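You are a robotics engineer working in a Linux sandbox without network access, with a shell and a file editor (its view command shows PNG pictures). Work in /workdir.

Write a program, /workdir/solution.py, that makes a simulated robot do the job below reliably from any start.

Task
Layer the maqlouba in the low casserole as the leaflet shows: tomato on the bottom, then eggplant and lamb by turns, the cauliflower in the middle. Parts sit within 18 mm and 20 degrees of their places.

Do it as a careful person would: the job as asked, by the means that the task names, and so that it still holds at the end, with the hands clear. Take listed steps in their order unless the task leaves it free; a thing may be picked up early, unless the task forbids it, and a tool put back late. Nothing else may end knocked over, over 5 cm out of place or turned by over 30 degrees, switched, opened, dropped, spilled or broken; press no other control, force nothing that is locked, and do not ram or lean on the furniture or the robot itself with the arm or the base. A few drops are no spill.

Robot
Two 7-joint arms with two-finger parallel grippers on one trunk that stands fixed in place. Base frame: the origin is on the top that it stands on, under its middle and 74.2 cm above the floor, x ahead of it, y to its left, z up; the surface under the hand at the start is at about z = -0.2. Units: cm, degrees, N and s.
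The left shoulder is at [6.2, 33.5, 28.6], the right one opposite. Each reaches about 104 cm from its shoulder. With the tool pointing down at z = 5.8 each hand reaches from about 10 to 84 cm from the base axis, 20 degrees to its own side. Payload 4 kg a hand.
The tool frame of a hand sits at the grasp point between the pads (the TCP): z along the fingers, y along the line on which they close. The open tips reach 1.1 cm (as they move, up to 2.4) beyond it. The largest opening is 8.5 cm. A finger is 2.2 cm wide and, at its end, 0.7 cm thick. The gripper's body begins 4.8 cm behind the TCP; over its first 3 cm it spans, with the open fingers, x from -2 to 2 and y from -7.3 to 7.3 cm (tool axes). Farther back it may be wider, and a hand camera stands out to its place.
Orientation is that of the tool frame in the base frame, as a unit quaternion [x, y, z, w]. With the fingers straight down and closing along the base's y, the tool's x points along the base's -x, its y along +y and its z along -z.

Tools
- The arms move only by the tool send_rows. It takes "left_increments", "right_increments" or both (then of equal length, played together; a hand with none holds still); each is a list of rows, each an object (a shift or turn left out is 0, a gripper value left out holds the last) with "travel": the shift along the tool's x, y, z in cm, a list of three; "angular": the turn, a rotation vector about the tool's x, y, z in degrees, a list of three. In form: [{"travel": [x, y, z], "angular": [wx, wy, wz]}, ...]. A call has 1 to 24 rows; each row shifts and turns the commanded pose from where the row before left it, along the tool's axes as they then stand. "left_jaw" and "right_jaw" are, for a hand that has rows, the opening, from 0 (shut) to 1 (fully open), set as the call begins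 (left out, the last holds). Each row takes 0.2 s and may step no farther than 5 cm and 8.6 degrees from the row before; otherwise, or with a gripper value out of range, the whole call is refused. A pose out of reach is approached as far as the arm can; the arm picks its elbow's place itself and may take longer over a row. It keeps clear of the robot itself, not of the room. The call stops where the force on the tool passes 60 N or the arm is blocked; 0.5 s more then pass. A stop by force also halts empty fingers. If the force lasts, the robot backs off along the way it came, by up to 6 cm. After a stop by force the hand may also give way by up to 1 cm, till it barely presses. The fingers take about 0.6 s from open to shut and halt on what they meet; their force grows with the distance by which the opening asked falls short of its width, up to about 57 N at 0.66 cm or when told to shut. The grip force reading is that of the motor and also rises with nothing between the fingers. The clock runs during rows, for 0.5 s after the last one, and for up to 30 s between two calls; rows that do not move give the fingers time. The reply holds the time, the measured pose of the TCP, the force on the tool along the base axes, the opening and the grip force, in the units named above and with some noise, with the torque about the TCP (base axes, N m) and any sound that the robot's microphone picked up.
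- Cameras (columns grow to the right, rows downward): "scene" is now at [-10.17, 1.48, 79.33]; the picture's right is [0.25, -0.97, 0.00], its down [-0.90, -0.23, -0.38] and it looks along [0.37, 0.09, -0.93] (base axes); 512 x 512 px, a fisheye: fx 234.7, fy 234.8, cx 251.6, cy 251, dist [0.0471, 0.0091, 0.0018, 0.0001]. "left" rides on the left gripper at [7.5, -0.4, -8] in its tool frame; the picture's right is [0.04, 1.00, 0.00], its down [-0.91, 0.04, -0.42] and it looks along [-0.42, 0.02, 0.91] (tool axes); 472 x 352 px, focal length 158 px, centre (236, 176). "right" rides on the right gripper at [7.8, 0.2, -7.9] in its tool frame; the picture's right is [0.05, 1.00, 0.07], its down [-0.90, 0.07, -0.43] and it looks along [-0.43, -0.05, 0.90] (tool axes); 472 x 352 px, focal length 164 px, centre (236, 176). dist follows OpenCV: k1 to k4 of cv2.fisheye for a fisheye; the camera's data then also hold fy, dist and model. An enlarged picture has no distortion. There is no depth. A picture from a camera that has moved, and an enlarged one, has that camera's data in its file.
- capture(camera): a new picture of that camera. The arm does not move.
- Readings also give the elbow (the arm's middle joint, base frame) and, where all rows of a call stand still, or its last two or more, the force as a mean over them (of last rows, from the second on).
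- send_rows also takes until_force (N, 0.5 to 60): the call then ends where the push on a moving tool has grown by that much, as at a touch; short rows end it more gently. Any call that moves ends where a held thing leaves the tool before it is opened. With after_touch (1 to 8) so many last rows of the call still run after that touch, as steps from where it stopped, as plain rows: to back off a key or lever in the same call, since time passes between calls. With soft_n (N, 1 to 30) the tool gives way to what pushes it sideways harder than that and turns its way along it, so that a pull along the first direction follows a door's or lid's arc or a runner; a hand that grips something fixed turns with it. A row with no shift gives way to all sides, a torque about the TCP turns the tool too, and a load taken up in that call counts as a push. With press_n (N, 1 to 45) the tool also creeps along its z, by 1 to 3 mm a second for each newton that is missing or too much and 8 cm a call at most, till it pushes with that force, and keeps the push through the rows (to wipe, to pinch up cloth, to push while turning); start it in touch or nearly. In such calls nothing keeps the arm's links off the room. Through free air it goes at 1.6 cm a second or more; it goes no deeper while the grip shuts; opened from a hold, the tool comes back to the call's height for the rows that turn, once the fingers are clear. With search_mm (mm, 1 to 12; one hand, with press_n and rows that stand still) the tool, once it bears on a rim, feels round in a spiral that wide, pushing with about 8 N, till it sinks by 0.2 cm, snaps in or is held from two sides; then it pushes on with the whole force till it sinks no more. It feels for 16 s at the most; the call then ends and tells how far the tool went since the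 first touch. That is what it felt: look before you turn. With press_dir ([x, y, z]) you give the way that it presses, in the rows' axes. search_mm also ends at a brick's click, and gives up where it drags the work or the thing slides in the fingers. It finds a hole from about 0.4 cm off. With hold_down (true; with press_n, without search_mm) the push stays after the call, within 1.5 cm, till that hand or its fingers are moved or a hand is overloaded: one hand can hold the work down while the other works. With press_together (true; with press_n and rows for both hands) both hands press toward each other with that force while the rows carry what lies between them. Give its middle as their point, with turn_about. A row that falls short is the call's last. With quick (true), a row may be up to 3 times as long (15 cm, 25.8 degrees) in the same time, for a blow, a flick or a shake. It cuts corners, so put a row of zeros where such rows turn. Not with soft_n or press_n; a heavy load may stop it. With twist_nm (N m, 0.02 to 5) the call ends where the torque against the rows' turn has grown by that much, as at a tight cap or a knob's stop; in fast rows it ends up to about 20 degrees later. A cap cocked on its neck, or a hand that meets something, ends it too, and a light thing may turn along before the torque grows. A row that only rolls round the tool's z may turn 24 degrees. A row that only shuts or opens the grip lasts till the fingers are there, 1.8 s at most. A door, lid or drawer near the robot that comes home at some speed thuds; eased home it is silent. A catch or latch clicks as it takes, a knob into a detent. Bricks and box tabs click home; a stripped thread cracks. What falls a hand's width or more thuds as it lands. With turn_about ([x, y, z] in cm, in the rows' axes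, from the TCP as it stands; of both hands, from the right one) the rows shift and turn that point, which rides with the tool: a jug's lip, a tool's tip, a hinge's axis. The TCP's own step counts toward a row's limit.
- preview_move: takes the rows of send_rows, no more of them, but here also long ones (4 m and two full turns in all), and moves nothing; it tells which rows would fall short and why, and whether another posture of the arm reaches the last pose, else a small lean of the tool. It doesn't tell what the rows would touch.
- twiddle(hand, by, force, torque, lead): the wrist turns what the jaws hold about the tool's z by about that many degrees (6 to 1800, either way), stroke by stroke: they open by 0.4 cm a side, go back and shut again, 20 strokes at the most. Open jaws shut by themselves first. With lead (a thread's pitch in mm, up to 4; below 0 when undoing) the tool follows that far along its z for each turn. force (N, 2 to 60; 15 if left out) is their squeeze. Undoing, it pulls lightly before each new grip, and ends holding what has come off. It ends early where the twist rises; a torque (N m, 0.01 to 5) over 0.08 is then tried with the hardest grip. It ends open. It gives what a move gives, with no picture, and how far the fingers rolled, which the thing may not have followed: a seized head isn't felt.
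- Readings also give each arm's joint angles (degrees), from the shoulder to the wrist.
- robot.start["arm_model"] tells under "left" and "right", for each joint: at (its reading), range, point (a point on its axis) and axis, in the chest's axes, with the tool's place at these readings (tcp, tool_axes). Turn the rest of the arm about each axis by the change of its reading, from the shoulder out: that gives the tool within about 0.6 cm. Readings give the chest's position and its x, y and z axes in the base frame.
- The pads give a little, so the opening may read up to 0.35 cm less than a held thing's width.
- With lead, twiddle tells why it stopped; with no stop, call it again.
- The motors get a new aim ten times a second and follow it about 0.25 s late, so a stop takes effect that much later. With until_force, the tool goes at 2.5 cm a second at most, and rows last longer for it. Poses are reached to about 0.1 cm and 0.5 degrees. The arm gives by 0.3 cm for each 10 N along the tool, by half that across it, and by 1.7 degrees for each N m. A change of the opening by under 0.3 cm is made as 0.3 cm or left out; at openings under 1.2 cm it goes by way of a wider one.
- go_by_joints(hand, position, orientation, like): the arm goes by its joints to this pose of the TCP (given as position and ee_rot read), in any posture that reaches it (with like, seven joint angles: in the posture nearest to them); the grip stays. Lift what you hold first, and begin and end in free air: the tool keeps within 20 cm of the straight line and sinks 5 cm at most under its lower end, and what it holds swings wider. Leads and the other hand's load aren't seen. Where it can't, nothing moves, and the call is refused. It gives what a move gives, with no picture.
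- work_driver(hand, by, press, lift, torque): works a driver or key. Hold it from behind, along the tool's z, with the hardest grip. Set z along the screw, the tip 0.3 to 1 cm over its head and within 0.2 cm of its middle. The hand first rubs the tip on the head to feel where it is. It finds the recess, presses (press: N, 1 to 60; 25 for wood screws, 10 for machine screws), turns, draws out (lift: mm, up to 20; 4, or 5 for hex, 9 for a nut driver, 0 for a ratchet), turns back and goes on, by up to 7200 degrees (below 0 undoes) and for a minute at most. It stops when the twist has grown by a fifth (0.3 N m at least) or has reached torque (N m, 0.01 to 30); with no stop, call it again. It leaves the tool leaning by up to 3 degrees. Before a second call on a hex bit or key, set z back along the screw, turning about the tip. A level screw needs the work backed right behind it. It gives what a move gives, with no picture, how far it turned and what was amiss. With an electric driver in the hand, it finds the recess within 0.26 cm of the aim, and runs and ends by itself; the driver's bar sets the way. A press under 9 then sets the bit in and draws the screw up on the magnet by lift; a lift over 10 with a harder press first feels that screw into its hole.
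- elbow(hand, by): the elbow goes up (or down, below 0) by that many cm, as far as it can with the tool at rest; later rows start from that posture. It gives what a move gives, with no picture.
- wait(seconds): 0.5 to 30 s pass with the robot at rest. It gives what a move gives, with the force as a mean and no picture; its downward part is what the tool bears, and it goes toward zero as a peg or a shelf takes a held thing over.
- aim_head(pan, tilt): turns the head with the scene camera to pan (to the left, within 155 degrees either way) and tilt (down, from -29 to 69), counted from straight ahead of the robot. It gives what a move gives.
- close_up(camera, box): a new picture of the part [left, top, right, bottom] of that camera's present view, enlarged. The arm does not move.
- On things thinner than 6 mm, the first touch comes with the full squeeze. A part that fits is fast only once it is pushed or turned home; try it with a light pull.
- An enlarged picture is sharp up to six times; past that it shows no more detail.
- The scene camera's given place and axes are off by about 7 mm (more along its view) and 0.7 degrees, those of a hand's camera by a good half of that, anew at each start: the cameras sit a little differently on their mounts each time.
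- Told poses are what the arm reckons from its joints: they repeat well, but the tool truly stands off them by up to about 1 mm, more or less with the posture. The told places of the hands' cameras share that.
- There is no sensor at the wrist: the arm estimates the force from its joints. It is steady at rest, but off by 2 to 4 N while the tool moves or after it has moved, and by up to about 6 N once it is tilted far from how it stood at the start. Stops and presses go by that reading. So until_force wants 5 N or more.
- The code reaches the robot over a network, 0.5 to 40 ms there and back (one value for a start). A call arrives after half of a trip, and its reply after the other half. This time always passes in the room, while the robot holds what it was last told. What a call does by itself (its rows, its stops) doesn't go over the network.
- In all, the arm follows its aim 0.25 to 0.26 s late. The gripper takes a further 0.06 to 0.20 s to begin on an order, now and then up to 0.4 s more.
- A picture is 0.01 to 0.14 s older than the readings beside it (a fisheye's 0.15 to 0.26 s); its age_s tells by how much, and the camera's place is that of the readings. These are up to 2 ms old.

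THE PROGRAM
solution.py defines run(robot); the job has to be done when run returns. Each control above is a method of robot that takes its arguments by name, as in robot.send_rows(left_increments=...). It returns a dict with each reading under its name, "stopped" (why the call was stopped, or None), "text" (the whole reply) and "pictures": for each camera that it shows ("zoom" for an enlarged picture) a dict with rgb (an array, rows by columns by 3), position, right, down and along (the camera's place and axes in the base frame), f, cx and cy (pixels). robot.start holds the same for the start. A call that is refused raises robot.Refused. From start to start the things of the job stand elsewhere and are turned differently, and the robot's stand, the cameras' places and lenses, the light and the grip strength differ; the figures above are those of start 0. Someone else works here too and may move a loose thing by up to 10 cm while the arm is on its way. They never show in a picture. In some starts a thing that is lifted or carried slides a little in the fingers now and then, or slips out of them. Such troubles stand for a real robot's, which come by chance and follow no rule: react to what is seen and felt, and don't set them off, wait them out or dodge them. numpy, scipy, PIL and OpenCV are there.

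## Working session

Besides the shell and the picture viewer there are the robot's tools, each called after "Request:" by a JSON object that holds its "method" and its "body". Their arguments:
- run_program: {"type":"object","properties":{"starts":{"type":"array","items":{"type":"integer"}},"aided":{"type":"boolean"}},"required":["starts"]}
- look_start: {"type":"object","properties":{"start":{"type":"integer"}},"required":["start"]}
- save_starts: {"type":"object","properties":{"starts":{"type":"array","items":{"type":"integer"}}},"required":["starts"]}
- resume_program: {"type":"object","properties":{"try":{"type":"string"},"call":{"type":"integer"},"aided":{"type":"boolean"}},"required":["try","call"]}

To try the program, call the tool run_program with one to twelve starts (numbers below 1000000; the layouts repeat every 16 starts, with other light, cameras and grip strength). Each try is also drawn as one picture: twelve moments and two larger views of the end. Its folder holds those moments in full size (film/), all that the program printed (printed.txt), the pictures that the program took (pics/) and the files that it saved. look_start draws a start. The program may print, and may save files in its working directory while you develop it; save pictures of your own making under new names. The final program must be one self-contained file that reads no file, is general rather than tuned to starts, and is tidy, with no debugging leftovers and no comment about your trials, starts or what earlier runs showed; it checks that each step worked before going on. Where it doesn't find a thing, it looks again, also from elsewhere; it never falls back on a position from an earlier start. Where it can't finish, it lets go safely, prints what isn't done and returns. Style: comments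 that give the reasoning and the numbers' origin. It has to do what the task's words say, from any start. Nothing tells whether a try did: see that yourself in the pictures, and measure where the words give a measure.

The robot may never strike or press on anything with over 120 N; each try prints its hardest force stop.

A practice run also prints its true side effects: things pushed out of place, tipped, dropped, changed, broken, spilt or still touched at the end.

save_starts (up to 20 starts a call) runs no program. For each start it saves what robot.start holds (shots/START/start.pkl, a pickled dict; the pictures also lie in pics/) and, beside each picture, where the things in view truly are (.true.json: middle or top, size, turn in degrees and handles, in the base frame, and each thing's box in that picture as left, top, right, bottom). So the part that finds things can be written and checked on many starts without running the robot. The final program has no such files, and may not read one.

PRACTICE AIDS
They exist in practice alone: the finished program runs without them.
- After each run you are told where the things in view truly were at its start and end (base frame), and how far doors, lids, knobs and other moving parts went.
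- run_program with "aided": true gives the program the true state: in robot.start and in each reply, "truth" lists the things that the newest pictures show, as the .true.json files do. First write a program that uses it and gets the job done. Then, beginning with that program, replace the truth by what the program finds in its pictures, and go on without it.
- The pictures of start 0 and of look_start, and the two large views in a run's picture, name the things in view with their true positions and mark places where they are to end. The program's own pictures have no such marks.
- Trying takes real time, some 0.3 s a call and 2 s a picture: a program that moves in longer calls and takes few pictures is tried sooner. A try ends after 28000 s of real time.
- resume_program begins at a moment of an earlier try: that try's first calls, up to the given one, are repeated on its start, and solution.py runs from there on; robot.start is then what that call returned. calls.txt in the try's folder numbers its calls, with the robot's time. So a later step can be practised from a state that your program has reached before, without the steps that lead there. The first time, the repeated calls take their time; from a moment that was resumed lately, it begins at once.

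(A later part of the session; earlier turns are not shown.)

View /workdir/runs/052_start149/film.png

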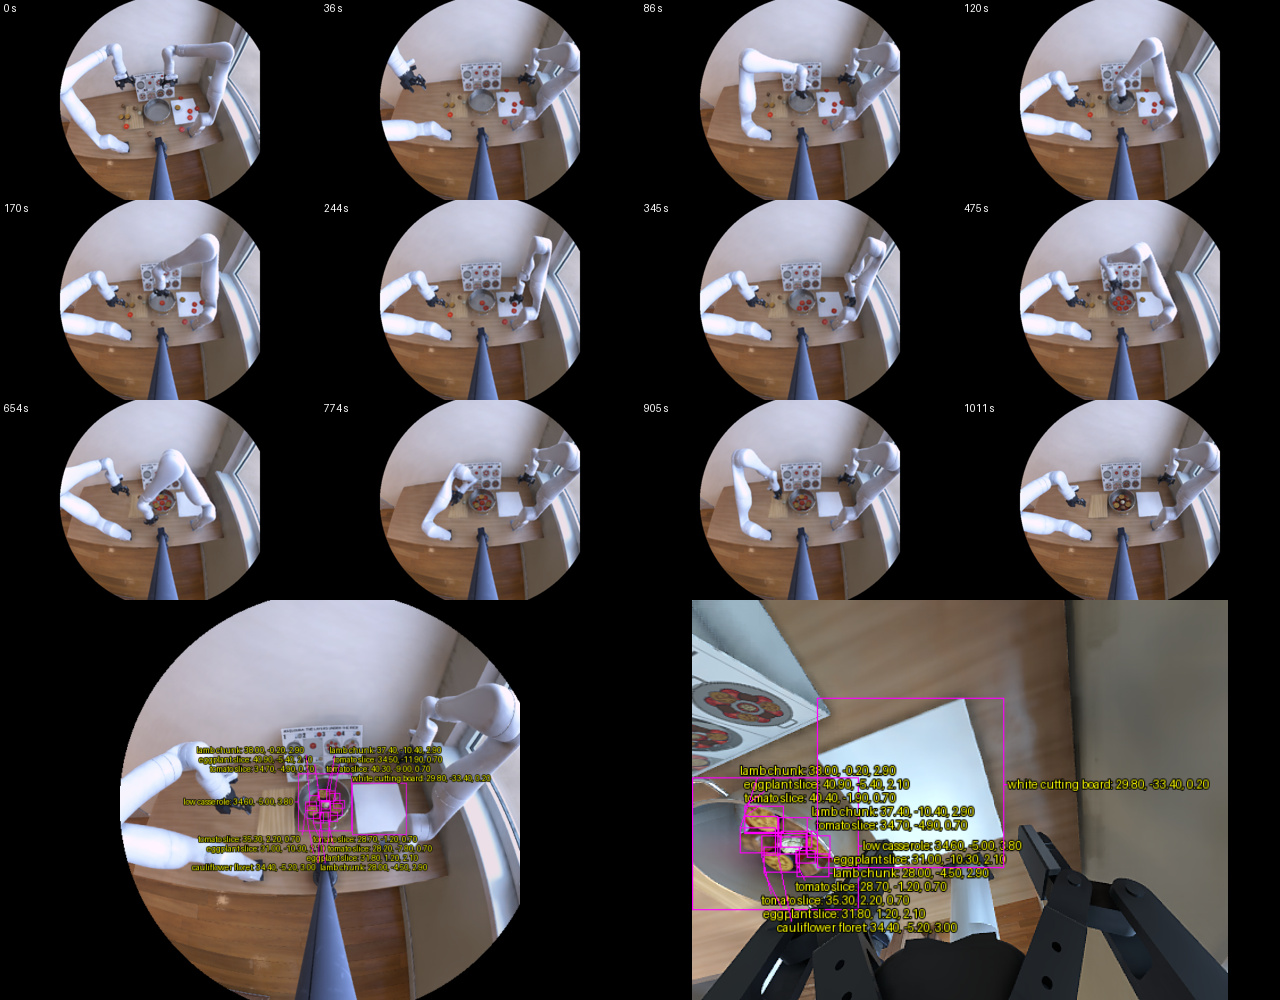

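```bash
cd /workdir && wc -l src/*.py && cat src/g_job.py
```

```text
   222 src/a_head.py
   231 src/b_arm.py
   371 src/c_world.py
   160 src/d_see.py
   371 src/e_pieces.py
   228 src/f_plan.py
   470 src/g_job.py
  2053 total
# --------------------------------------------------------------------------------------------
# The job
# --------------------------------------------------------------------------------------------
class Job:
    def __init__(self, robot):
        self.robot = robot
        self.arms = [Arm(robot, side) for side in ('left', 'right')]
        self.world = None
        self.busy = None        # the arm that worked last
        self.empty = []         # points at which a close look found nothing
        self.dropped = set()    # the kinds, other than slices, of which a piece has slipped
        self.prepared = False
        self.searches = self.setbacks = self.slips = 0      # since a piece last came to its place

    # ---- moving --------------------------------------------------------------------------

    def rise(self, arm):
        height = self.world.travel_height(arm)
        if arm.position[2] < height - 1.5:
            arm.go_to(under_open_sky(arm.position))
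            arm.go_to(at_height(arm.position, height))

    def get_clear(self, arm):
        """Lean a caught wrist 3 cm toward the casserole, over which there is room. The TCP rises
        by as much as that lowers a fingertip."""
        wrist = arm.posture(arm.position, arm.axes)[0]
        aim = wrist + 3 * unit(at_height(self.world.pot.rim - wrist, 0))
        lean = turn(swing(wrist - arm.position, aim - arm.position))
        arm.follow(arm.line(arm.position + 0.4 * UP, lean @ arm.axes, step=0.1))
        arm.caught = False

    def travel(self, arm, position, axes):
        """Joints 1 and 3 may wind against each other, toward their stops, when the upper arm
        passes the vertical. They are wound back before going on, with the wrist 28 cm out."""
        if abs(arm.read('joint angles')[2]) > 75:
            direction = np.clip(arm.polar()[1], -40, 40)
            poses = arm.from_polar(np.column_stack(
                grid(28, direction + around(60, 15), 24, 0, 0, 0)))
            cost = (self.world.cost(arm, *poses, FULL_OPENING, passing=True)
                    + norm(poses[0] - arm.position) / 100)
            for pose in cheapest(*poses, cost, 1):
                with suppress(NoPath, self.robot.Refused):
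                    self.fly(arm, *pose)
                    arm.unwind()
        self.fly(arm, position, axes)

    def fly(self, arm, position, axes):
        """Go to a pose over the things on the table; empty fingers open on the way. Farther to
        the side than ever before, the hand goes slowly and feels for a wall."""
        world = self.world
        self.rise(arm)
        try:
            poses = world.route(arm, position, axes)
            known = world.known_part(arm, poses)
            opening = FULL_OPENING if arm.held is None else None
            arm.go(poses[:known], opening)
            arm.go(poses[known:], opening, until_force=2 * TOUCH_FORCE)
            world.note_visit(arm)
        except Setback:
            world.failed.append((arm, position, axes))
            raise
        finally:
            arm.raise_elbow()

    def rest(self, arm, point):
        """Take an arm out of the way of work at a point and at the casserole."""
        for position, axes in self.world.resting_poses(arm, point):
            with suppress(NoPath):
                if norm(position - arm.position) > 1:
                    self.travel(arm, position, axes)
                return
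        raise NoPath(f"the {arm.side} arm can't get out of the way")

    def use(self, arm, point):
        try:
            self.rest(self.world.other(arm), point)
        except NoPath:
            self.rest(arm, point)
            self.rest(self.world.other(arm), point)
        self.busy = arm
        return arm

    def bother(self, arm, point):
        """The effort of bringing something from a point, more for each failure there."""
        failures = sum(each is arm and level_distance(position, point) < 8
                       for each, position, _ in self.world.failed)
        return effort(arm, point) + effort(arm, self.world.pot.rim) / 2 + 0.6 * failures

    def arm_for(self, point):
        return self.use(min(self.arms, key=lambda arm: self.bother(arm, point)
                            - 0.3 * (arm is self.busy)), point)

    def fold(self, arm):
        """Draw a hand in and up, where it hides little and looks down on the arm's own foot. It
        comes straight in before it swings, since a wall may be near."""
        distance, direction = arm.polar()[:2]
        arm.go(arm.curve([arm.polar(), [min(distance, 36), direction, 33, 0, 0, 0]]))
        arm.raise_elbow()
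        arm.go(arm.curve([arm.polar(), [18, direction, 47, 0, 0, 0], [18, 0, 47, 0, 0, 0]]))

    # ---- looking -------------------------------------------------------------------------

    def overlook(self):
        """Fold the arms; return the casserole and the leaflet as the head sees them, and enlarged
        views of the table with their middles."""
        for arm in self.arms:
            self.fold(arm)
        for pan, tilt in ((-10, 60), (25, 50), (-45, 50)):
            self.robot.aim_head(pan=pan, tilt=tilt)
            scene = View.of(self.robot.capture(camera='scene')['pictures']['scene'])
            # The search covers what both arms reach, on the top that the robot stands on.
            pot, seen = find_rim(scene, Pot(np.array([40, 0, POT_DEPTH]), 0.97, 0), 40, 0.12)
            leaflet, read = find_leaflet(scene, pot)
            if min(seen, read) > 0.35:
                break
        else:
            raise Setback("the casserole and the leaflet aren't seen")
        tiles = []
        for back, left in product((-19, 17), (-40, 0, 40)):
            middle = at_height(pot.rim, 0) + turn_about(UP, leaflet.backward) @ [back, left, 0]
            reply = self.robot.close_up(camera='scene', box=scene.box_round(circle(middle, 25)))
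            tiles.append((View.of(reply['pictures']['zoom']), middle))
        # The hands see what the mast and the arms' columns hide from the head.
        hidden = [(arm, np.array([13, np.sign(arm.shoulder[1]) * out, 0]))
                  for arm in self.arms for out in (12, 52)]
        return pot, leaflet, tiles, [(arm.view(circle(at, 22)), at) for arm, at in hidden]

    def take_stock(self, seen_pot, leaflet, head_tiles, hand_tiles):
        """Find the food in the views from `overlook`."""
        world = self.world
        # The head camera's error shows at the casserole, unless that has been moved since.
        error = world.pot.rim - seen_pot.rim
        error *= norm(error) < 4
        world.leaflet = replace(leaflet, foot=leaflet.foot + error)
        world.outside, self.empty = [], []
        for view, middle in head_tiles:
            self.note_spots(replace(view, position=view.position + error), middle, 25)
        for view, middle in hand_tiles:
            self.note_spots(view, middle, 22)

    def note_spots(self, view, middle, span):
        """Add what a view shows outside the casserole to the known pieces."""
        world = self.world
        spots = [piece for piece in
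                 spot(view, at_height(middle, world.pot.table + 2), span, world.pot.scale)
                 if world.sight_clearance(piece.centre, view.position) > -1.5
                 and world.pot.distance(piece.centre) > 0
                 and world.leaflet.distance(piece.centre) > 0
                 and world.leaflet.local(piece.centre)[0] < LEAFLET_DEPTH
                 and piece.centre[0] > -6       # the table ends behind the robot's feet
                 and all(level_distance(piece.centre, point) > 2 for point in self.empty)]
        for piece in spots:
            if piece.score > SURE_SPOT:
                world.note_free(piece.centre)
        world.outside = distinct(world.outside + spots)
        world.clearings = [point for point in world.clearings if all(
            level_distance(piece.centre, point) > 6 for piece in spots if piece.score > SURE_SPOT)]
        return spots

    def look(self, arm, point, earlier=(), height=19.0):
        """A view down on a point from another side than the earlier ones."""
        for pose in self.world.viewpoints(arm, point, height, [view.position for view in earlier]):
            try:
                self.travel(arm, *pose)
            except NoPath:
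                continue
            return arm.view(circle(point, 0.55 * height))
        self.world.failed.append((arm, point, np.zeros((3, 3))))
        raise Setback("the hand can't look at a place")

    def measure(self, views, point):
        """Fit the pieces round a point outside the casserole; return the one at it, or None."""
        world, gauge = self.world, Gauge(views, point)
        spots = [piece for view in views for piece in self.note_spots(view, point, 11)]
        found = []
        for piece in distinct(spots):
            same = [each.centre for each in spots if same_spot(each.centre, piece.centre)]
            if len(same) > 1 and level_distance(piece.centre, point) < 8:
                found.append(gauge.identify(replace(piece, centre=np.mean(same, axis=0))))
        found = distinct(filter(None, found))
        settled = np.array([point, *(piece.centre for piece in found)])
        world.outside = found + [piece for piece in world.outside
                                 if not same_spot(piece.centre, settled).any()]
        for piece in found:
            if same_spot(piece.centre, point):
                piece.ledge = gauge.ledge(piece, world.pot.table + BOARD_THICKNESS)
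                return piece
        return None

    def inspect(self, arm, guess):
        """Look closely at a piece outside the casserole. If it isn't there, look over the
        surroundings for it and return None."""
        point = at_height(guess.centre, self.world.pot.table + 2)
        views = [self.look(arm, point)]
        views.append(self.look(arm, point, views))
        piece = self.measure(views, point)
        missed = piece is None and guess.score > SURE_SPOT
        # Two views may also mislead about a piece that seems tipped or may have tumbled.
        if missed or piece and (piece.tilt > 45 or piece.kind in self.dropped):
            with suppress(Setback):
                for _ in range(2):
                    views.append(self.look(arm, point, views))
            piece = self.measure(views, point)
        if piece is None:
            self.empty.append(point)
            if missed:
                self.note_spots(self.look(arm, point, height=34), point, 20)
        return piece

    def review(self, arm):
        """Measure all that should be in the casserole."""
        world = self.world
        middle = world.pot.floor + 2 * UP
        views = [self.look(arm, middle, height=22)]
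        for _ in range(2):
            views.append(self.look(arm, middle, views, height=22))
            found, missing = recognise(world.inside, views, world.pot)
            if not missing and not strays(found, world.pot):
                break
            if len(views) == 2 and self.locate_pot(arm):
                return
        world.inside = found
        if missing:
            self.note_spots(self.look(arm, middle, height=40), middle, 25)

    def locate_pot(self, arm):
        """Measure the casserole anew; return whether it has moved. What is in it went along."""
        world, old = self.world, self.world.pot
        self.travel(arm, *world.over_pot(arm, 0, (0, 0, 26)))
        new, _ = fit_rim([arm.view()], old, height_doubt=0.001, camera_doubt=0.001)
        if norm(new.rim - old.rim) < 0.3 and abs(new.far_handle - old.far_handle) < 2.5:
            return False
        world.pot = replace(new, scale=old.scale)
        axes = turn_about(UP, new.far_handle - old.far_handle)
        world.inside = [piece.moved(new.rim - axes @ old.rim, axes) for piece in world.inside]
        return True

    def calibrate(self, arm):
        """Find the error of a hand camera's mounting, and with it the casserole. Views with the
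        hand turned, shifted and lowered give all but the height; a touch of the floor adds that."""
        world = self.world
        views = []
        for roll, rim in ((0, (0, 0, 28)), (-90, (3, 0, 19)), (0, (3, 12, 19)), (90, (3, 0, 19)),
                          (0, (3, -12, 19)), (0, (5, 0, 14))):
            with suppress(NoPath):
                self.travel(arm, *world.over_pot(arm, roll, rim))
                views.append(arm.told_view(circle(world.pot.rim, 17)))
        if len(views) < 3:
            raise Setback("the hand can't look at the casserole from enough sides")
        world.pot, _ = fit_rim(views, world.pot, height_doubt=1.0, camera_doubt=0.4)
        floor, axes = world.pot.floor, arm.axes
        self.travel(arm, at_height(floor, world.travel_height(arm) + 1), axes)
        arm.go(arm.line(floor + (tip_reach(2.0) + 1.8) * UP), opening=2.0)
        if not arm.feel_way_to(arm.position - 3.5 * UP):
            raise Setback("the casserole's floor isn't felt")
        position, axes = arm.measured_pose()
        felt = position[2] - np.abs(axes[2]) @ [PAD_HALF_WIDTH, 0, tip_reach(arm.opening)]
        world.pot, arm.camera_error = fit_rim(
            views, replace(world.pot, rim=world.pot.rim + (felt - floor[2]) * UP),
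            height_doubt=0.02, camera_doubt=0.4)

    def search(self):
        """Look for missing food: by turns from the head, and with the hands all over the table."""
        world = self.world
        self.searches += 1
        if self.searches % 2:
            for arm in self.arms:
                self.rest(arm, world.pot.rim)
            self.take_stock(*self.overlook())
            return
        for left, back in product((-42, -14, 14, 42), (-25, -5, 15)):
            point = world.pot.floor + turn_about(UP, world.leaflet.backward) @ [back, left, 0]
            if world.frame_distance(point) > 3:
                with suppress(Setback):
                    self.note_spots(self.look(self.arm_for(point), point, height=34), point, 20)

    # ---- handling ------------------------------------------------------------------------

    def pick(self, arm, piece):
        world = self.world
        grasp = plan_grasp(world, arm, piece)
        if grasp is None:
            world.failed.append((arm, piece.centre, np.zeros((3, 3))))
            raise Setback(f'no grasp of the {piece.kind} has room')
        near, entry = grasp.near, under_open_sky(grasp.near)
        self.travel(arm, at_height(entry, max(near[2], world.travel_height(arm))), grasp.axes)
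        try:
            arm.go(arm.line(entry), grasp.opening)
            arm.go_to(near)
            gauge = Gauge([arm.view(circle(piece.centre, 6))], piece.centre)
            seen = gauge.refine(piece, (1, 1, 0.01), FIRM)
            if norm(seen.centre - piece.centre) > 0.5 or seen.score < 0.8 * FITS[piece.kind]:
                raise Setback(f"the {piece.kind} isn't where it was")
            if arm.feel_way_to(grasp.position) > 0.6 or arm.caught:
                raise Setback(f'the hand met something beside the {piece.kind}')
            # A slice may slip once by chance; more slips, or a heavier piece's, mean slick pads.
            slick = bool(self.dropped) and piece.kind not in SLICE_PROFILES
            force = GRIP_FORCES[piece.kind] + 0.4 * (max(self.slips - 1, 0) + slick)
            if not arm.grip(grasp.width, GIVES[piece.kind], min(force, FIRMEST_GRIP)):
                raise Setback(f"the fingers don't feel the {piece.kind}")
        except Setback:
            world.failed.append((arm, grasp.position, grasp.axes))
            piece.measured = False
            arm.set_jaws(grasp.opening)
            arm.follow(arm.line(near))
            raise
        arm.held = grasp.held.moved((grasp.position - arm.position) @ arm.axes, np.eye(3))
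        arm.held_width = grasp.width if piece.kind in SLICE_PROFILES else arm.opening + 0.1
        if piece in world.inside:
            world.inside.remove(piece)
        else:
            world.outside.remove(piece)
            if piece.tilt < 5 and (piece.ledge is None or norm(piece.ledge) > 2.5):
                world.clearings.append(piece.centre - piece.reach(-UP) * UP)
        arm.go(arm.line(near, step=1.0))

    def check_grip(self, arm):
        """See how the piece sits in the fingers, which it may have slid in or slipped out of."""
        world, held = self.world, arm.held
        where = held.moved(arm.position, arm.axes)
        view = arm.view(circle(where.centre, 4.5))
        view = replace(view, position=(view.position - arm.position) @ arm.axes,
                       axes=arm.axes.T @ view.axes)
        seen = find_in_hand(view, held, arm.opening / arm.held_width)
        # Glare may hide its outline, and a tomato may press very lightly; either sign will do.
        if seen.score > CLEAR_OUTLINE or arm.feels_piece():
            arm.held = seen if convincing(seen) else held
            return
        arm.held = None
        self.slips += 1
        self.dropped |= {held.kind} - set(SLICE_PROFILES)       # slices have no wrong side
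        arm.set_jaws(FULL_OPENING if arm.position[2] > world.pot.rim[2] else arm.held_width + 0.6)
        fallen = replace(where, centre=at_height(where.centre, world.pot.table + 2),
                         axes=np.eye(3), measured=False, score=1.0, fallen=True)
        (world.inside if world.pot.holds(fallen.centre) else world.outside).append(fallen)
        raise Setback(f"the {held.kind} isn't in the fingers")

    def lay_down(self, arm):
        world = self.world
        height = world.travel_height(arm)
        self.rise(arm)
        for _ in range(4):
            self.check_grip(arm)
            release = plan_release(world, arm, arm.held, arm.held_width)
            if release.position is None:
                raise Setback(f'there is no room to lay the {arm.held.kind} down')
            above = at_height(release.position, height)
            if norm(above - arm.position) > 2 or norm(turn_vector(arm.axes.T @ release.axes)) > 20:
                self.travel(arm, above, release.axes)
            elif (not world.pot.holds(above) or stands_still(arm.view(), world.pot)
                  or not self.locate_pot(arm)):
                break
        else:
            raise Setback(f'the {arm.held.kind} or the casserole keeps moving')
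        arm.go(arm.line(above, release.axes))
        arm.go(arm.line(release.position + 2 * UP, step=1.5))
        # A piece that comes down on a corner would wedge the tomatoes apart.
        planned = arm.held
        self.check_grip(arm)
        if (norm(arm.held.centre - planned.centre) > 0.6
                or norm(turn_vector(arm.held.axes @ planned.axes.T)) > 12):
            raise Setback(f'the {planned.kind} has slid in the fingers')
        if arm.feel_way_to(release.position) > max(0.7, arm.held.size[2] / 3):
            world.failed.append((arm, release.position, release.axes))
            raise Setback(f'the {arm.held.kind} met something on its way down')
        laid = replace(arm.held.moved(arm.position, arm.axes), measured=False, score=1.0,
                       fallen=False)
        arm.set_jaws(arm.held_width + 0.6)
        arm.held = None
        (world.inside if world.pot.holds(laid.centre) else world.outside).append(laid)
        arm.go(arm.line(above, step=1.5))

    # ---- the order of things -------------------------------------------------------------

    def prepare(self):
        pot, leaflet, *tiles = self.overlook()
        self.world = World(self.arms, replace(pot, far_handle=leaflet.backward), leaflet)
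        self.take_stock(pot, leaflet, *tiles)       # roughly, to learn where the table is free
        for arm in self.arms:
            self.calibrate(self.use(arm, pot.rim))
        self.take_stock(pot, leaflet, *tiles)
        self.prepared = True

    def likeliest(self, kind):
        """The piece outside that is surest to be of a kind and easiest to bring, or None."""
        def rank(piece):
            doubt = 0 if piece.kind == kind else 2 + min(unlikeness(kind, piece.tone), 9) / 3
            return (doubt + 4 * (not piece.measured and piece.score < SURE_SPOT) - piece.score
                    + min(self.bother(arm, piece.centre) for arm in self.arms))

        def possible(piece):
            if piece.measured:
                return piece.kind == kind
            # Each search in vain admits fainter spots. Glare makes slices look like the floret.
            return (piece.score > SURE_SPOT - 0.03 * (1 + self.searches)
                    and self.world.depth_in_free(piece.centre) > -10
                    and (piece.kind in (kind, 'cauliflower')
                         or unlikeness(kind, piece.tone) < UNLIKE - 1 + self.searches))

        return min(filter(possible, self.world.outside), key=rank, default=None)

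    def step(self):
        """Do the next thing; return whether the job is done."""
        world = self.world
        caught = [arm for arm in self.arms if arm.caught]
        holding = [arm for arm in self.arms if arm.held is not None]
        if caught and world is not None:
            self.get_clear(caught[0])
        elif not self.prepared:
            self.prepare()
        elif holding:
            self.lay_down(holding[0])
        elif not all(piece.measured for piece in world.inside):
            self.review(self.use(self.busy, world.pot.rim) if self.setbacks < 2
                        else self.arm_for(world.pot.rim))
        elif stray := in_the_way(world):
            self.pick(self.arm_for(stray.centre), stray)
        elif places := next_places(world):
            guess = self.likeliest(places[0].kind)
            if guess is None:
                # It may also have fallen into the casserole unseen.
                world.inside.append(replace(places[0], measured=False, fallen=True))
                self.search()
                raise Setback(f'no more {places[0].kind} was in sight')
            arm = self.arm_for(guess.centre)
            piece = self.inspect(arm, guess)
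            if piece is not None and piece.kind == places[0].kind:
                self.pick(arm, piece)
        else:
            return True
        return False

    def work(self):
        """Step on until the job is done or many steps have brought it no further."""
        fewest, idle = np.inf, 0
        while idle < 40 and self.setbacks < 14:
            try:
                if self.step():
                    return
            except Setback as setback:
                print(f'Trying again: {setback}.')
                self.setbacks += 1
            idle += 1
            if self.prepared and len(open_places(self.world)) < fewest:
                fewest = len(open_places(self.world))
                idle = self.searches = self.setbacks = self.slips = 0

    def wind_up(self):
        """Put down what is still held, take the hands away and tell what isn't done."""
        if self.world is None:
            print('Not done: nothing has been laid.')
            return
        for arm in self.arms:
            with suppress(Setback, self.robot.Refused):
                if arm.held is not None:
                    arm.feel_way_to(at_height(arm.position, self.world.pot.table))
                    arm.set_jaws(arm.held_width + 0.6)
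                    arm.held = None
                self.rest(arm, self.world.pot.rim)
        for step, place in open_places(self.world):
            print(f'Not done: step {step + 2} of the leaflet lacks a piece of {place.kind}.')


def run(robot):
    job = Job(robot)
    try:
        job.work()
    except robot.Refused as refusal:
        print(f'Stopping: {refusal}')
    job.wind_up()
```

```bash
cd /workdir && cat src/e_pieces.py && cat dev/trace.py && cat build.sh
```

```text
# The tones of each kind, as means and spreads over many lights and cameras. After the usual tone
# come a deep one for shade and a pale one for glare, where a kind needs them.
LOOKS = {'tomato': (((4.50, 0.77, 0.20), (0.25, 0.13, 0.18)),
                    ((4.10, 0.80, 0.75), (0.25, 0.12, 0.28)),
                    ((5.10, 0.35, -0.10), (0.20, 0.11, 0.08))),
         'eggplant': (((4.82, 0.16, 0.52), (0.20, 0.08, 0.11)),
                      ((4.40, 0.18, 0.90), (0.25, 0.10, 0.18))),
         'lamb': (((4.55, 0.24, 0.17), (0.20, 0.08, 0.10)),
                  ((4.75, 0.06, 0.00), (0.16, 0.07, 0.08))),
         'cauliflower': (((5.28, -0.03, 0.09), (0.20, 0.07, 0.08)),
                         ((4.70, 0.03, 0.18), (0.20, 0.05, 0.06)))}
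UNLIKE = 4.5        # a tone this many spreads from a kind's mean isn't of that kind
SURE_SPOT = 0.31    # food is 0.33 to 0.75 enclosed by edges; board corners reach 0.28
SAME_FACE = 0.55    # two views of a face agree by 0.6 to 0.98, unrelated patches by up to 0.45
# The least support for a fitted outline: some 60 % of what each kind usually has.
FITS = {'tomato': 0.42, 'eggplant': 0.42, 'lamb': 0.30, 'cauliflower': 0.27}
CLEAR_OUTLINE = 0.45        # pads, or a slice underneath, lend an outline up to 0.37
FIRM = (0.1, 0.1, 0.1)      # doubts that keep a fit from turning a piece


def unlikeness(kind, tone):
    return min(norm((tone - mean) / spread) for mean, spread in LOOKS[kind])


def tone_at(point, views):
    """The tone round a point, from the view that glare has bleached least."""
    patch = circle(point, np.linspace(0.5, 1.7, 5))
    found = [np.median(tones(view.sample(view.rgb, patch)), axis=(0, 1)) for view in views]
    return max(found, key=lambda tone: tone[1] + tone[2])


def spot(view, centre, span, scale):
    """Pieces, with rough places, that seem to lie on the level of `centre` within `span` of it.

    The picture is redrawn as seen from above. A piece is what has an edge on every side, 1.8 to
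    3.4 cm from its middle; the square root makes a missing side count heavily.
    """
    cell = 0.15
    x, y = np.meshgrid(around(span, cell / 2), around(span, cell / 2))
    points = centre + np.stack([x, y, 0 * x], axis=-1)
    rgb, points = cv2.pyrDown(view.sample(view.rgb, points)), points[::2, ::2]
    edges = edge_field(rgb, 1.0) * view.shows(points)
    sides = []
    for dx, dy, _ in heading(np.arange(0.0, 360, 15)):
        facing = 2 * (edges * complex(dx, -dy) ** 2).real - np.abs(edges)
        facing = cv2.GaussianBlur(np.maximum(facing, 0), (0, 0), 0.8)
        out = [np.roll(facing, (-round(cells * dy), -round(cells * dx)), (0, 1))
               for cells in np.arange(1.8, 3.4, cell) / cell]
        sides.append([np.max(out[first:first + 5], axis=0) for first in (0, 2, 4, 6)])
    enclosed = np.max(np.mean(np.sqrt(np.array(sides) + 0.01), axis=0) ** 2, axis=0)
    enclosed = cv2.GaussianBlur(enclosed, (0, 0), 1.0)
    peaks = (enclosed == ndimage.maximum_filter(enclosed, int(5 / cell))) & (enclosed > 0.2)
    pieces = []
    for point, score in zip(points[peaks], enclosed[peaks]):
        tone = tone_at(point, [view])
        kind = min(LOOKS, key=lambda each: unlikeness(each, tone))
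        # A very clear outline counts even where glare has taken its colour.
        if view.shows(circle(point, 2.5)).all() and (unlikeness(kind, tone) < UNLIKE
                                                     or score > 0.45):
            pieces.append(Piece(kind, scale, point, score=float(score), tone=tone))
    return pieces


def best_seen(pieces, count):
    return sorted(pieces, key=lambda piece: -piece.score)[:count]


def same_spot(a, b):
    """Whether two middles are too near each other to be those of two pieces."""
    return level_distance(a, b) < min(SIZES['lamb'])


def distinct(pieces):
    """Of pieces that would overlap, the best seen one."""
    kept = []
    for piece in sorted(pieces, key=lambda each: (not each.measured, -each.score)):
        if not any(same_spot(piece.centre, other.centre) for other in kept):
            kept.append(piece)
    return kept


@lru_cache
def surface(kind):
    """Points whose hull is a piece at scale 1."""
    if kind != 'lamb':
        return SIZES[kind] * np.vstack([circle(height * UP, radius, 48) for height, radius
                                        in SLICE_PROFILES.get(kind, FLORET_PROFILE)])
    direction, rise = grid(np.arange(0.0, 360, 30), np.radians(np.arange(-75, 90, 30)))
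    ball = heading(direction) * np.cos(rise)[:, None] + UP * np.sin(rise)[:, None]
    return np.vstack([centre + LAMB_BALL_RADIUS * ball for centre in LAMB_BALLS])


def outlines(piece, view):
    """The lines, from a piece's middle, along which it shows edges: its silhouette and a slice's
    nearer rim."""
    points = piece.scale * surface(piece.kind) @ piece.axes.T
    pixels = view.project(piece.centre + points).astype(np.float32)
    hull = cv2.convexHull(pixels, returnPoints=False).ravel()
    hull = np.append(hull, hull[0])
    along = np.cumsum([0, *norm(np.diff(pixels[hull], axis=0))])
    lines = [np.column_stack([np.interp(np.linspace(0, along[-1], 37), along, column)
                              for column in points[hull].T])]
    if piece.kind in SLICE_PROFILES:
        height, radius = SLICE_PROFILES[piece.kind][-1]
        side = np.sign(piece.axes[:, 2] @ (view.position - piece.centre))
        lines.append(circle(side * height * UP, radius) * piece.size @ piece.axes.T)
    return np.array(lines)


def same_pattern(pair, middle, axes, half, slack, radius=np.inf):
    """How well two views agree on the pattern of a square patch, flat or on a ball, that may lie
    up to `slack` off in one of them; also the patch's middle by that match, and its axes."""
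    cell = 0.04
    margin = round(slack / cell)
    x, y = np.meshgrid(around(half + slack, cell), around(half + slack, cell))
    patch = middle + np.stack([x, y, -(x ** 2 + y ** 2) / (2 * radius)], axis=-1) @ axes.T
    first, second = (view.sample(pattern, patch) for view, pattern in pair)
    _, agreement, _, where = cv2.minMaxLoc(cv2.matchTemplate(
        second, first[margin:-margin, margin:-margin], cv2.TM_CCORR_NORMED))
    seen = middle, middle + axes[:, :2] @ (np.array(where) - margin) * cell
    cameras = np.array([view.position for view, _ in pair])
    return agreement, crossing(cameras, seen - cameras), axes


class Gauge:
    """Measures pieces near a point by fitting their outlines to one or more close views."""

    def __init__(self, views, point):
        self.views = views
        self.blurred = [Edges(view, point, 0.15) for view in views]
        self.sharp = [Edges(view, point, 0.05) for view in views]

    @staticmethod
    def support(piece, all_edges, shifts):
        centres = (piece.centre + shifts)[..., None, None, :]
        return np.mean([edges.support(centres + outlines(piece, edges.view)).mean(axis=-1)
                        for edges in all_edges], axis=0)

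    def slide(self, piece, spans):
        """The piece at the best of some places within `spans` along the three axes."""
        shifts = np.column_stack(grid(*map(around, spans, (0.3, 0.3, 0.6))))
        support = self.support(piece, self.blurred, shifts)
        return replace(piece, centre=piece.centre + shifts[np.argmax(support)], score=support.max())

    def refine(self, piece, shift_doubt=(2, 2, 2), turn_doubt=(15, 15, 15)):
        """Pull a piece's outlines onto the nearest edges. The doubts say how readily it shifts
        along and turns about each axis. The floret is too lumpy for sharp edges, and too round
        to show a turn."""
        lumpy = piece.kind == 'cauliflower'
        all_edges = self.blurred if lumpy else self.sharp
        doubt = np.array([*shift_doubt, *(FIRM if lumpy else turn_doubt)])
        moved = np.zeros(6)

        def misfit(change):
            axes = turn(change[3:])
            parts = [(moved + change) / doubt]
            for edges, line, found, normals, strength in marks:
                pixels = edges.project(piece.centre + change[:3] + line @ axes.T)[0]
                gaps = dot(pixels - found, normals) / edges.pixels_per_cm
                parts.append(softened(2 * gaps / reach) * strength)
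            return np.concatenate(parts)

        for reach in (0.5, 0.35, 0.25, 0.15):
            marks = [(edges, line, *edges.snap(piece.centre + line, reach))
                     for edges in all_edges for line in outlines(piece, edges.view)]
            step = least_squares(misfit, np.zeros(6), x_scale=doubt, max_nfev=4).x
            moved += step
            piece = replace(piece, centre=piece.centre + step[:3], axes=turn(step[3:]) @ piece.axes)
        return replace(piece, score=self.support(piece, all_edges, 0.0), measured=True,
                       tone=tone_at(piece.centre, self.views))

    def track(self, piece):
        """A piece that was measured before. If it has been pushed aside, it fits there better by
        over 0.2, even half covered; a chance match does so by under 0.1."""
        same, pushed = (self.refine(start, (1, 1, 0.02), (0.1, 0.1, 5))
                        for start in (piece, self.slide(piece, (1.5, 1.5, 0))))
        return pushed if pushed.score > same.score + 0.15 else same

    def pairs(self):
        return combinations([(edges.view, fine_pattern(edges)) for edges in self.sharp], 2)

    def face(self, piece):
        """A slice at the height and tilt at which two views show the same pattern on its face,
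        with their agreement as its score. This gives the tilt to a degree, which the outline
        doesn't, since a slice's dark side merges with its shadow."""
        found = []
        for pair in self.pairs():
            top, axes = piece.centre + piece.size[2] / 2 * piece.axes[:, 2], piece.axes
            for span, step in ((30, 10), (8, 4), (2, 1)):
                agreement, top, axes = max((same_pattern(pair, top, tilt @ axes, 1.56, 1.04)
                                            for tilt in tilts(span, step)), key=itemgetter(0))
            found.append(replace(piece, centre=top - piece.size[2] / 2 * axes[:, 2], axes=axes,
                                 score=agreement))
        return max(found, key=lambda each: each.score)

    def cut_face(self, floret):
        """The floret turned over, if it shows its cut face. Its outline is much the same either
        way, but two views then agree better on a flat patch than on a round one, and that patch
        is evenly lit."""
        # The ball's middle, and its distances from the cut and from the round side.
        ball, cut, radius = floret.centre - 0.4 * UP, 1.27, 2.07
        for pair in self.pairs():
            sights = np.array([view.position - ball for view, _ in pair])
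            flat, middle, axes = max(
                (same_pattern(pair, ball + cut * axes[:, 2], axes, 0.9, 0.3)
                 for axes in tilts(70, 7) if angle_between(sights, axes[:, 2]).max() < 70),
                key=itemgetter(0))
            curved = max(same_pattern(pair, middle + 0.1 * axes[:, 2], tilt @ axes, 0.9, 0.3,
                                      radius)[0] for tilt in tilts(14, 7))
            patch = middle + circle(0 * UP, np.linspace(0.3, 1.0, 8)) @ axes.T
            # Brightness varies by 5 % over the cut, and by 10 to 20 % over the buds. These may be
            # bleached to an even white, but they stand over 0.3 cm farther out.
            uneven = np.mean([tones(view.sample(view.rgb, patch))[..., 0].std()
                              for view, _ in pair])
            if (flat > max(curved + 0.03, 0.7) and uneven < 0.075
                    and abs(norm(middle - ball) - cut) < 0.26):
                tip = swing(UP, -axes[:, 2])
                axes = turn(tip) @ turn_about(UP, bearing(tip))     # its x axis is the hinge
                return self.refine(replace(
                    floret, centre=middle + floret.size[2] / 2 * axes[:, 2], axes=axes))
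        return floret

    def starts(self, guess, rotations, count):
        """The best rough poses near a guess, of one for each rotation."""
        return best_seen([self.slide(replace(guess, axes=axes), (1.2, 1.2, 1.8))
                          for axes in rotations], count)

    def fit(self, guess, surprise=0.05):
        """The best pose near a guess. Rare ways of lying have to fit better by the margin
        `surprise`, since they would otherwise win by chance."""
        if guess.kind in SLICE_PROFILES:
            return self.fit_slice(guess)
        return (self.fit_chunk if guess.kind == 'lamb' else self.fit_floret)(guess, surprise)

    def fit_slice(self, guess):
        flat, = self.starts(guess, [np.eye(3)], 1)
        faced = self.face(flat)
        if faced.score < SAME_FACE or faced.tilt > 30:
            # Either glare hides its pattern, or it leans steeply on something.
            steep = [each for each in map(self.face, self.starts(guess, tilts(75, 15), 4))
                     if each.score > SAME_FACE]
            return best_seen([self.refine(each, turn_doubt=FIRM) for each in (flat, *steep)], 1)[0]
        # The outline only shifts it within the plane of its face.
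        found, normal = faced, faced.axes[:, 2]
        for _ in range(2):
            found = self.refine(found, (2, 2, 0.01), FIRM)
            found.centre += (faced.centre - found.centre) @ normal / normal[2] * UP
        return found

    def fit_floret(self, guess, surprise):
        """A floret on its side shows by the flat in its outlines, if there are three or more."""
        upright = [replace(guess, axes=np.eye(3)), *self.starts(guess, [np.eye(3)], 1)]
        floret = self.cut_face(*best_seen(map(self.refine, upright), 1))
        if floret.tilt > 90 or len(self.views) < 3:
            return floret
        hinge, tilt = grid(np.arange(0.0, 360, 20), (60, 80, 100, 120))
        tipped = self.refine(*self.starts(
            floret, turn_about(UP, hinge) @ turn_about(heading(0.0), tilt), 1))
        return tipped if tipped.score > floret.score + surprise else floret

    def fit_chunk(self, guess, surprise):
        """A chunk may lie on any face, or lean."""
        spins = turn_about(UP, bearing(guess.axes[:, 0]) + np.arange(0, 360, 20))
        fits = []
        for tip in LAMB_RESTS:
            margin = surprise * any(tip)
            for start in self.starts(guess, spins @ turn(tip), 3):
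                resting = self.refine(start, turn_doubt=(0.3, 0.3, 15))
                leaning = self.refine(resting)
                # Nothing here is thin enough to lean it by under 9 degrees.
                fits += [(resting, margin)] + [(leaning, margin + 0.04)] * int(leaning.tilt > 9)
        if guess.fallen:        # it may be wedged in at any angle
            starts = self.starts(guess, Rotation.random(600, random_state=0).as_matrix(), 25)
            fits += [(self.refine(self.refine(start)), surprise + 0.04) for start in starts]
        return max(fits, key=lambda fit: (convincing(fit[0]), fit[0].score - fit[1]))[0]

    def identify(self, guess):
        """The piece that lies near a guess, or None. Its tone proposes, its outline decides."""
        tone = tone_at(guess.centre, self.views)
        limit = min(UNLIKE + 1, *(unlikeness(kind, tone) + 2.5 for kind in LOOKS))
        fits = [self.fit(replace(guess, kind=kind)) for kind in LOOKS
                if unlikeness(kind, tone) < limit]
        return max(filter(convincing, fits), default=None,
                   key=lambda fit: fit.score - 0.06 * unlikeness(fit.kind, fit.tone))

    def ledge(self, piece, height):
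        """The way from a piece to a straight edge beside it at the given height, or None."""
        direction, distance = grid(np.arange(0.0, 360, 4), np.arange(1.0, 5.6, 0.15))
        ways = distance[:, None] * heading(direction)
        lines = ((at_height(piece.centre, height) + ways)[:, None]
                 + around(5, 0.5)[:, None] * heading(direction + 90)[:, None])
        support = np.mean([edges.support(lines) for edges in self.blurred], axis=0)
        return ways[np.argmax(support)] if support.max() > 0.35 else None


def convincing(piece):
    return piece.score > FITS[piece.kind] and unlikeness(piece.kind, piece.tone) < UNLIKE


def find_in_hand(view, held, squash):
    """The pose of a held piece in one view, all in the tool frame. It is taken to have slid or
    swung between the pads only if that fits clearly better."""
    # The grip narrows the piece to the share `squash` and makes it bulge; the view is stretched
    # to undo that.
    stretch = squash ** np.array([-0.4, 1, -0.4])
    gauge = Gauge([replace(view, position=held.centre + (view.position - held.centre) / stretch,
                           axes=stretch[:, None] * view.axes)], held.centre)
    # The floret's outline is too vague to tell its distance from the camera.
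    depth = 0.05 if held.kind == 'cauliflower' else 0.6
    starts = [(held, 0.0)]
    for angle in around(0 if held.kind == 'cauliflower' else 24, 8):
        swung = replace(held, axes=turn([0, angle, 0]) @ held.axes)
        starts.append((gauge.slide(swung, (1.5, 0, depth)), 0.08 + abs(angle) / 100))
    doubts = (1, 0.1, depth / 4), (0.3, 3, 0.3)
    if held.kind == 'lamb':
        # On its lumps a chunk may rock, or twist so far that it has to be gripped anew. By
        # chance, a twisted pose fits up to 0.14 better.
        doubts = (1, 0.3, depth / 4), (3, 3, 3)
        twists = turn(np.column_stack(grid(around(30, 15), around(45, 15), around(30, 15))))
        twisted = [gauge.slide(replace(held, axes=axes, fallen=True), (2.1, 0.3, depth))
                   for axes in twists @ held.axes]
        starts += [(start, 0.17) for start in best_seen(twisted, 5)]
    fits = [(gauge.refine(start, *doubts), margin) for start, margin in starts]
    return max(fits, key=lambda fit: fit[0].score - fit[1])[0]


def recognise(expected, views, pot):
    """Find the pieces that should be in the casserole; return those found and those missing."""
    middle = pot.floor + 2 * UP
    gauge = Gauge(views, middle)
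    found, lost, missing = [], [], []
    for piece in expected:
        covered = any(other.measured and lies_on(other, piece) for other in expected)
        seen = gauge.track(piece) if piece.measured else piece
        if piece.measured and seen.score > (0.5 if covered else 0.8) * FITS[piece.kind]:
            found.append(seen)
        else:
            lost.append(piece)
    spots = []
    for piece in sorted(lost, key=lambda each: (each.fallen, each.measured, -each.centre[2])):
        def believable(fit):
            # Just where a piece was laid, a clear outline counts even if glare took its colour.
            as_laid = norm(fit.centre - piece.centre) < 0.6 and fit.score > CLEAR_OUTLINE
            shows_through = any(
                lies_on(fit, other) and unlikeness(other.kind, fit.tone)
                < unlikeness(fit.kind, fit.tone) - 1 for other in found)
            return ((as_laid or convincing(fit) and not shows_through)
                    and fit.centre[2] - fit.size[2] / 2 > pot.floor[2] - 0.6
                    and all(norm(fit.centre - other.centre) > 1.0 for other in found))

        def fits(starts):
            return list(filter(believable, (
                gauge.fit(replace(piece, centre=start), surprise=0.05 if piece.fallen else 0.12)
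                for start in starts)))

        good = fits([piece.centre])
        if piece.fallen or not good:
            spots = spots or [each for view in views for each in spot(view, middle, 13, 1.0)]
            good += fits([each.centre for each in distinct(spots)
                          if pot.holds(each.centre) and unlikeness(piece.kind, each.tone) < UNLIKE
                          and not any(other.kind == each.kind for other in found
                                      if level_distance(other.centre, each.centre) < 1.2)])
        if good:
            found.append(max(good, key=lambda fit: fit.score))
        elif piece.measured and any(lies_on(other, piece) for other in found):
            found.append(piece)
        else:
            missing.append(piece)
    return found, missing




# ---- development tracing (not part of the final program) ----
import sys, time, pickle, traceback
_run = run
def run(robot):
    real = sys.stdout
    sys.stdout = open('log.txt', 'w', buffering=1); np.set_printoptions(suppress=True, linewidth=220, precision=2)
    T = {}; REC = []; G = globals()
    def plain(o):
        if isinstance(o, (View, Piece, Pot, Leaflet)): return dict({k: plain(v) for k, v in o.__dict__.items()}, cls=type(o).__name__)
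        if isinstance(o, (list, tuple)): return [plain(v) for v in o]
        if isinstance(o, Arm): return o.side
        return o
    truth = []; now = [0]
    for n in ('capture', 'close_up', 'send_rows', 'elbow', 'wait'):
        def mk(f, n=n):
            def g(**k):
                r = f(**k); now[0] = r.get('time', now[0])
                if n in ('capture', 'close_up') and r.get('truth'): truth[:] = r['truth']
                if r.get('stopped') and 'as much as was asked' not in r['stopped']: print('   STOP', r['stopped'][:70], [(r[s + '_gripper_width'], r[s + '_finger_force']) for s in ('left', 'right') if s + '_increments' in k])
                if 'sound' in r['text'].lower(): print('   SOUND', [l for l in r['text'].split('\n') if 'sound' in l.lower()])
                return r
            return g
        setattr(robot, n, mk(getattr(robot, n)))
    def err(p):
        if p is None: return 'None'
        s = f'{p.kind[:4]} {p.centre} t{p.tilt:.0f} s{p.score:.2f}' + (' ledge' if p.ledge is not None else '')
        c = [t for t in truth if t['name'].startswith(p.kind)]
        if c:
            t = min(c, key=lambda t: norm(p.centre - t['centre'])); s += f" err {p.centre - t['centre']} T{t['tilt']}"
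        return s
    def hook(owner, name, after):
        f = owner[name] if isinstance(owner, dict) else getattr(owner, name)
        def g(*a, **k):
            t = time.process_time(); r = f(*a, **k); T[name] = T.get(name, 0) + time.process_time() - t; after(r, *a, **k); return r
        if isinstance(owner, dict): owner[name] = g
        else: setattr(owner, name, g)
    J = []
    hook(Job, '__init__', lambda r, j, *a: J.append(j))
    hook(Job, 'calibrate', lambda r, j, a: print('calibrate', a.side, j.world.pot, a.camera_error))
    hook(Job, 'take_stock', lambda r, j, *a: (REC.append(('stock', plain(a), plain(j.world.pot))), print('stock', j.world.leaflet, np.array(j.world.free), ' '.join(f'{p.kind[0]}({p.centre[0]:.0f},{p.centre[1]:.0f}){p.score*100:.0f}' for p in j.world.outside))))
    last = []
    hook(Gauge, '__init__', lambda r, g, v, p: last.__setitem__(slice(None), list(v)))
    hook(Job, 'inspect', lambda r, j, a, g: (REC.append(('inspect', plain([last, g, r, j.world.pot]), list(truth))), print(f'{now[0]:.0f}s inspect', a.side, g.kind[:4], g.centre, len(last), '->', err(r))))
    def pg(r, w, a, p):
        print('  grasp', r and f'c{r.cost:.2f} w{r.width:.1f} o{r.opening:.1f} lean{angle_between(r.axes[:, 2], -UP):.0f} dir{bearing(r.axes[:, 1]):.0f} held{r.held.centre} j{np.round(a.posture(r.position, r.axes)[2:])}')
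    hook(G, 'plan_grasp', pg)
    hook(G, 'plan_release', lambda r, w, a, h, wd, src=None, lim=0: src is None and print('  release', f'c{r.cost:.2f}', r.position, r.axes is not None and f'lean{angle_between(r.axes[:, 2], -UP):.0f} j{np.round(a.posture(r.position, r.axes)[2:])}'))
    def ih(r, v, h, sq):
        a = [a for a in J[0].arms if a.held is not None][0]
        REC.append(('hand', plain([[v], h, r, a.position, a.axes, sq]), list(truth)))
        print('  hand', r and f'd{r.centre - h.centre} r{turn_vector(r.axes @ h.axes.T).round()}', err(r and r.moved(a.position, a.axes)), f"w{a.opening - a.held_width:.2f} F{float(a.read('finger_force')):.1f}")
    hook(G, 'find_in_hand', ih)
    hook(Gauge, 'refine', lambda r, g, p, *a, **k: a and a[0] == (1, 1, 0.01) and (REC.append(('near', plain([g.views, p, r]), list(truth))), print('  near', r.centre - p.centre, f's{r.score:.2f}')))
    hook(Arm, 'feel_way_to', lambda r, a, p: r and print('  touched, left', round(r, 2), a.read('wrist_force')))
    hook(Arm, 'squeeze', lambda r, a, o: print(f"  jaws {o:.2f} -> {a.opening:.2f} F{float(a.read('finger_force')):.1f}", a.read('wrist_force')))
    hook(G, 'stands_still', lambda r, v, p: (REC.append(('still', plain([v, p, r]))), r or print('  POT?')))
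    hook(Job, 'locate_pot', lambda r, j, a: print('  locate_pot', r, j.world.pot))
    def rc(r, e, v, m):
        REC.append(('review', plain([e, v, m, r, J[0].world.pot]), list(truth)))
        pl = [p for _, p in J[0].world.pot.places()]
        print('  review', len(v), ' '.join(f"{p.kind[0]}{min(norm(p.centre - q.centre) for q in pl if q.kind == p.kind):.1f}/{p.score*100:.0f}" + ('' if any(in_place(p, q) for q in pl) else '!') for p in r[0]), 'MISSING ' * len(r[1]), '|', err(r[0][-1]) if r[0] else '')
    hook(G, 'recognise', rc)
    def dump(why, extra=None):
        w = J[0].world
        if w is None: return
        arms = [dict({k: plain(v) for k, v in a.__dict__.items() if k not in ('robot', 'readings')}, readings={k: v for k, v in a.readings.items() if k not in ('pictures', 'truth')}) for a in w.arms]
        REC.append(('world', why, arms, {k: plain(v) for k, v in w.__dict__.items() if k != 'arms'}, plain(extra), now[0]))
    def guard(owner, name):
        f = getattr(owner, name)
        def g(*a, **k):
            try: return f(*a, **k)
            except Setback as e:
                if not hasattr(e, 'told'):
                    e.told = 1; dump(name + ': ' + str(e), a[1:])
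                    if not isinstance(e, NoPath) or 'look' not in [x.name for x in traceback.extract_stack()]: print('   in', '>'.join(x.name for x in traceback.extract_stack() if x.name not in ('g', 'run', 'work', 'step') and 'solution' in x.filename), name, *(x.side for x in a if isinstance(x, Arm)), len(REC) - 1)
                raise
        setattr(owner, name, g)
    for o, n in ((World, 'route'), (Job, 'fly'), (Job, 'look'), (Job, 'pick'), (Job, 'lay_down')): guard(o, n)
    hook(Arm, 'follow', lambda r, a, p, *_, **k: r == 'the arm fell short' and print('   short', a.side, a.position, p[-1][0], len(p), a.read('joint angles'), [l for l in a.readings['text'].split('\n') if not l.startswith(('left_', 'right_', 'chest', 'head', 'time'))]))
    hook(Arm, 'unwind', lambda r, a: print('  unwound', a.side, a.read('joint angles'), a.readings['stopped'], a.polar()))
    t0 = time.time()
    try:
        _run(robot)
    except Exception:
        traceback.print_exc(file=sys.stdout); real.write(traceback.format_exc()[-900:])
    print('cpu', {k: round(v) for k, v in T.items() if v > 1}, round(time.process_time()), 'real', round(time.time() - t0))
    pickle.dump(REC, open('rec.pkl', 'wb'))
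    sys.stdout = real
#!/bin/bash
cd /workdir; cat src/[a-g]_*.py > solution.py; [ "$1" = final ] || cat dev/trace.py >> solution.py; python3 -c "import ast;ast.parse(open('solution.py').read())"; wc -l solution.py
```

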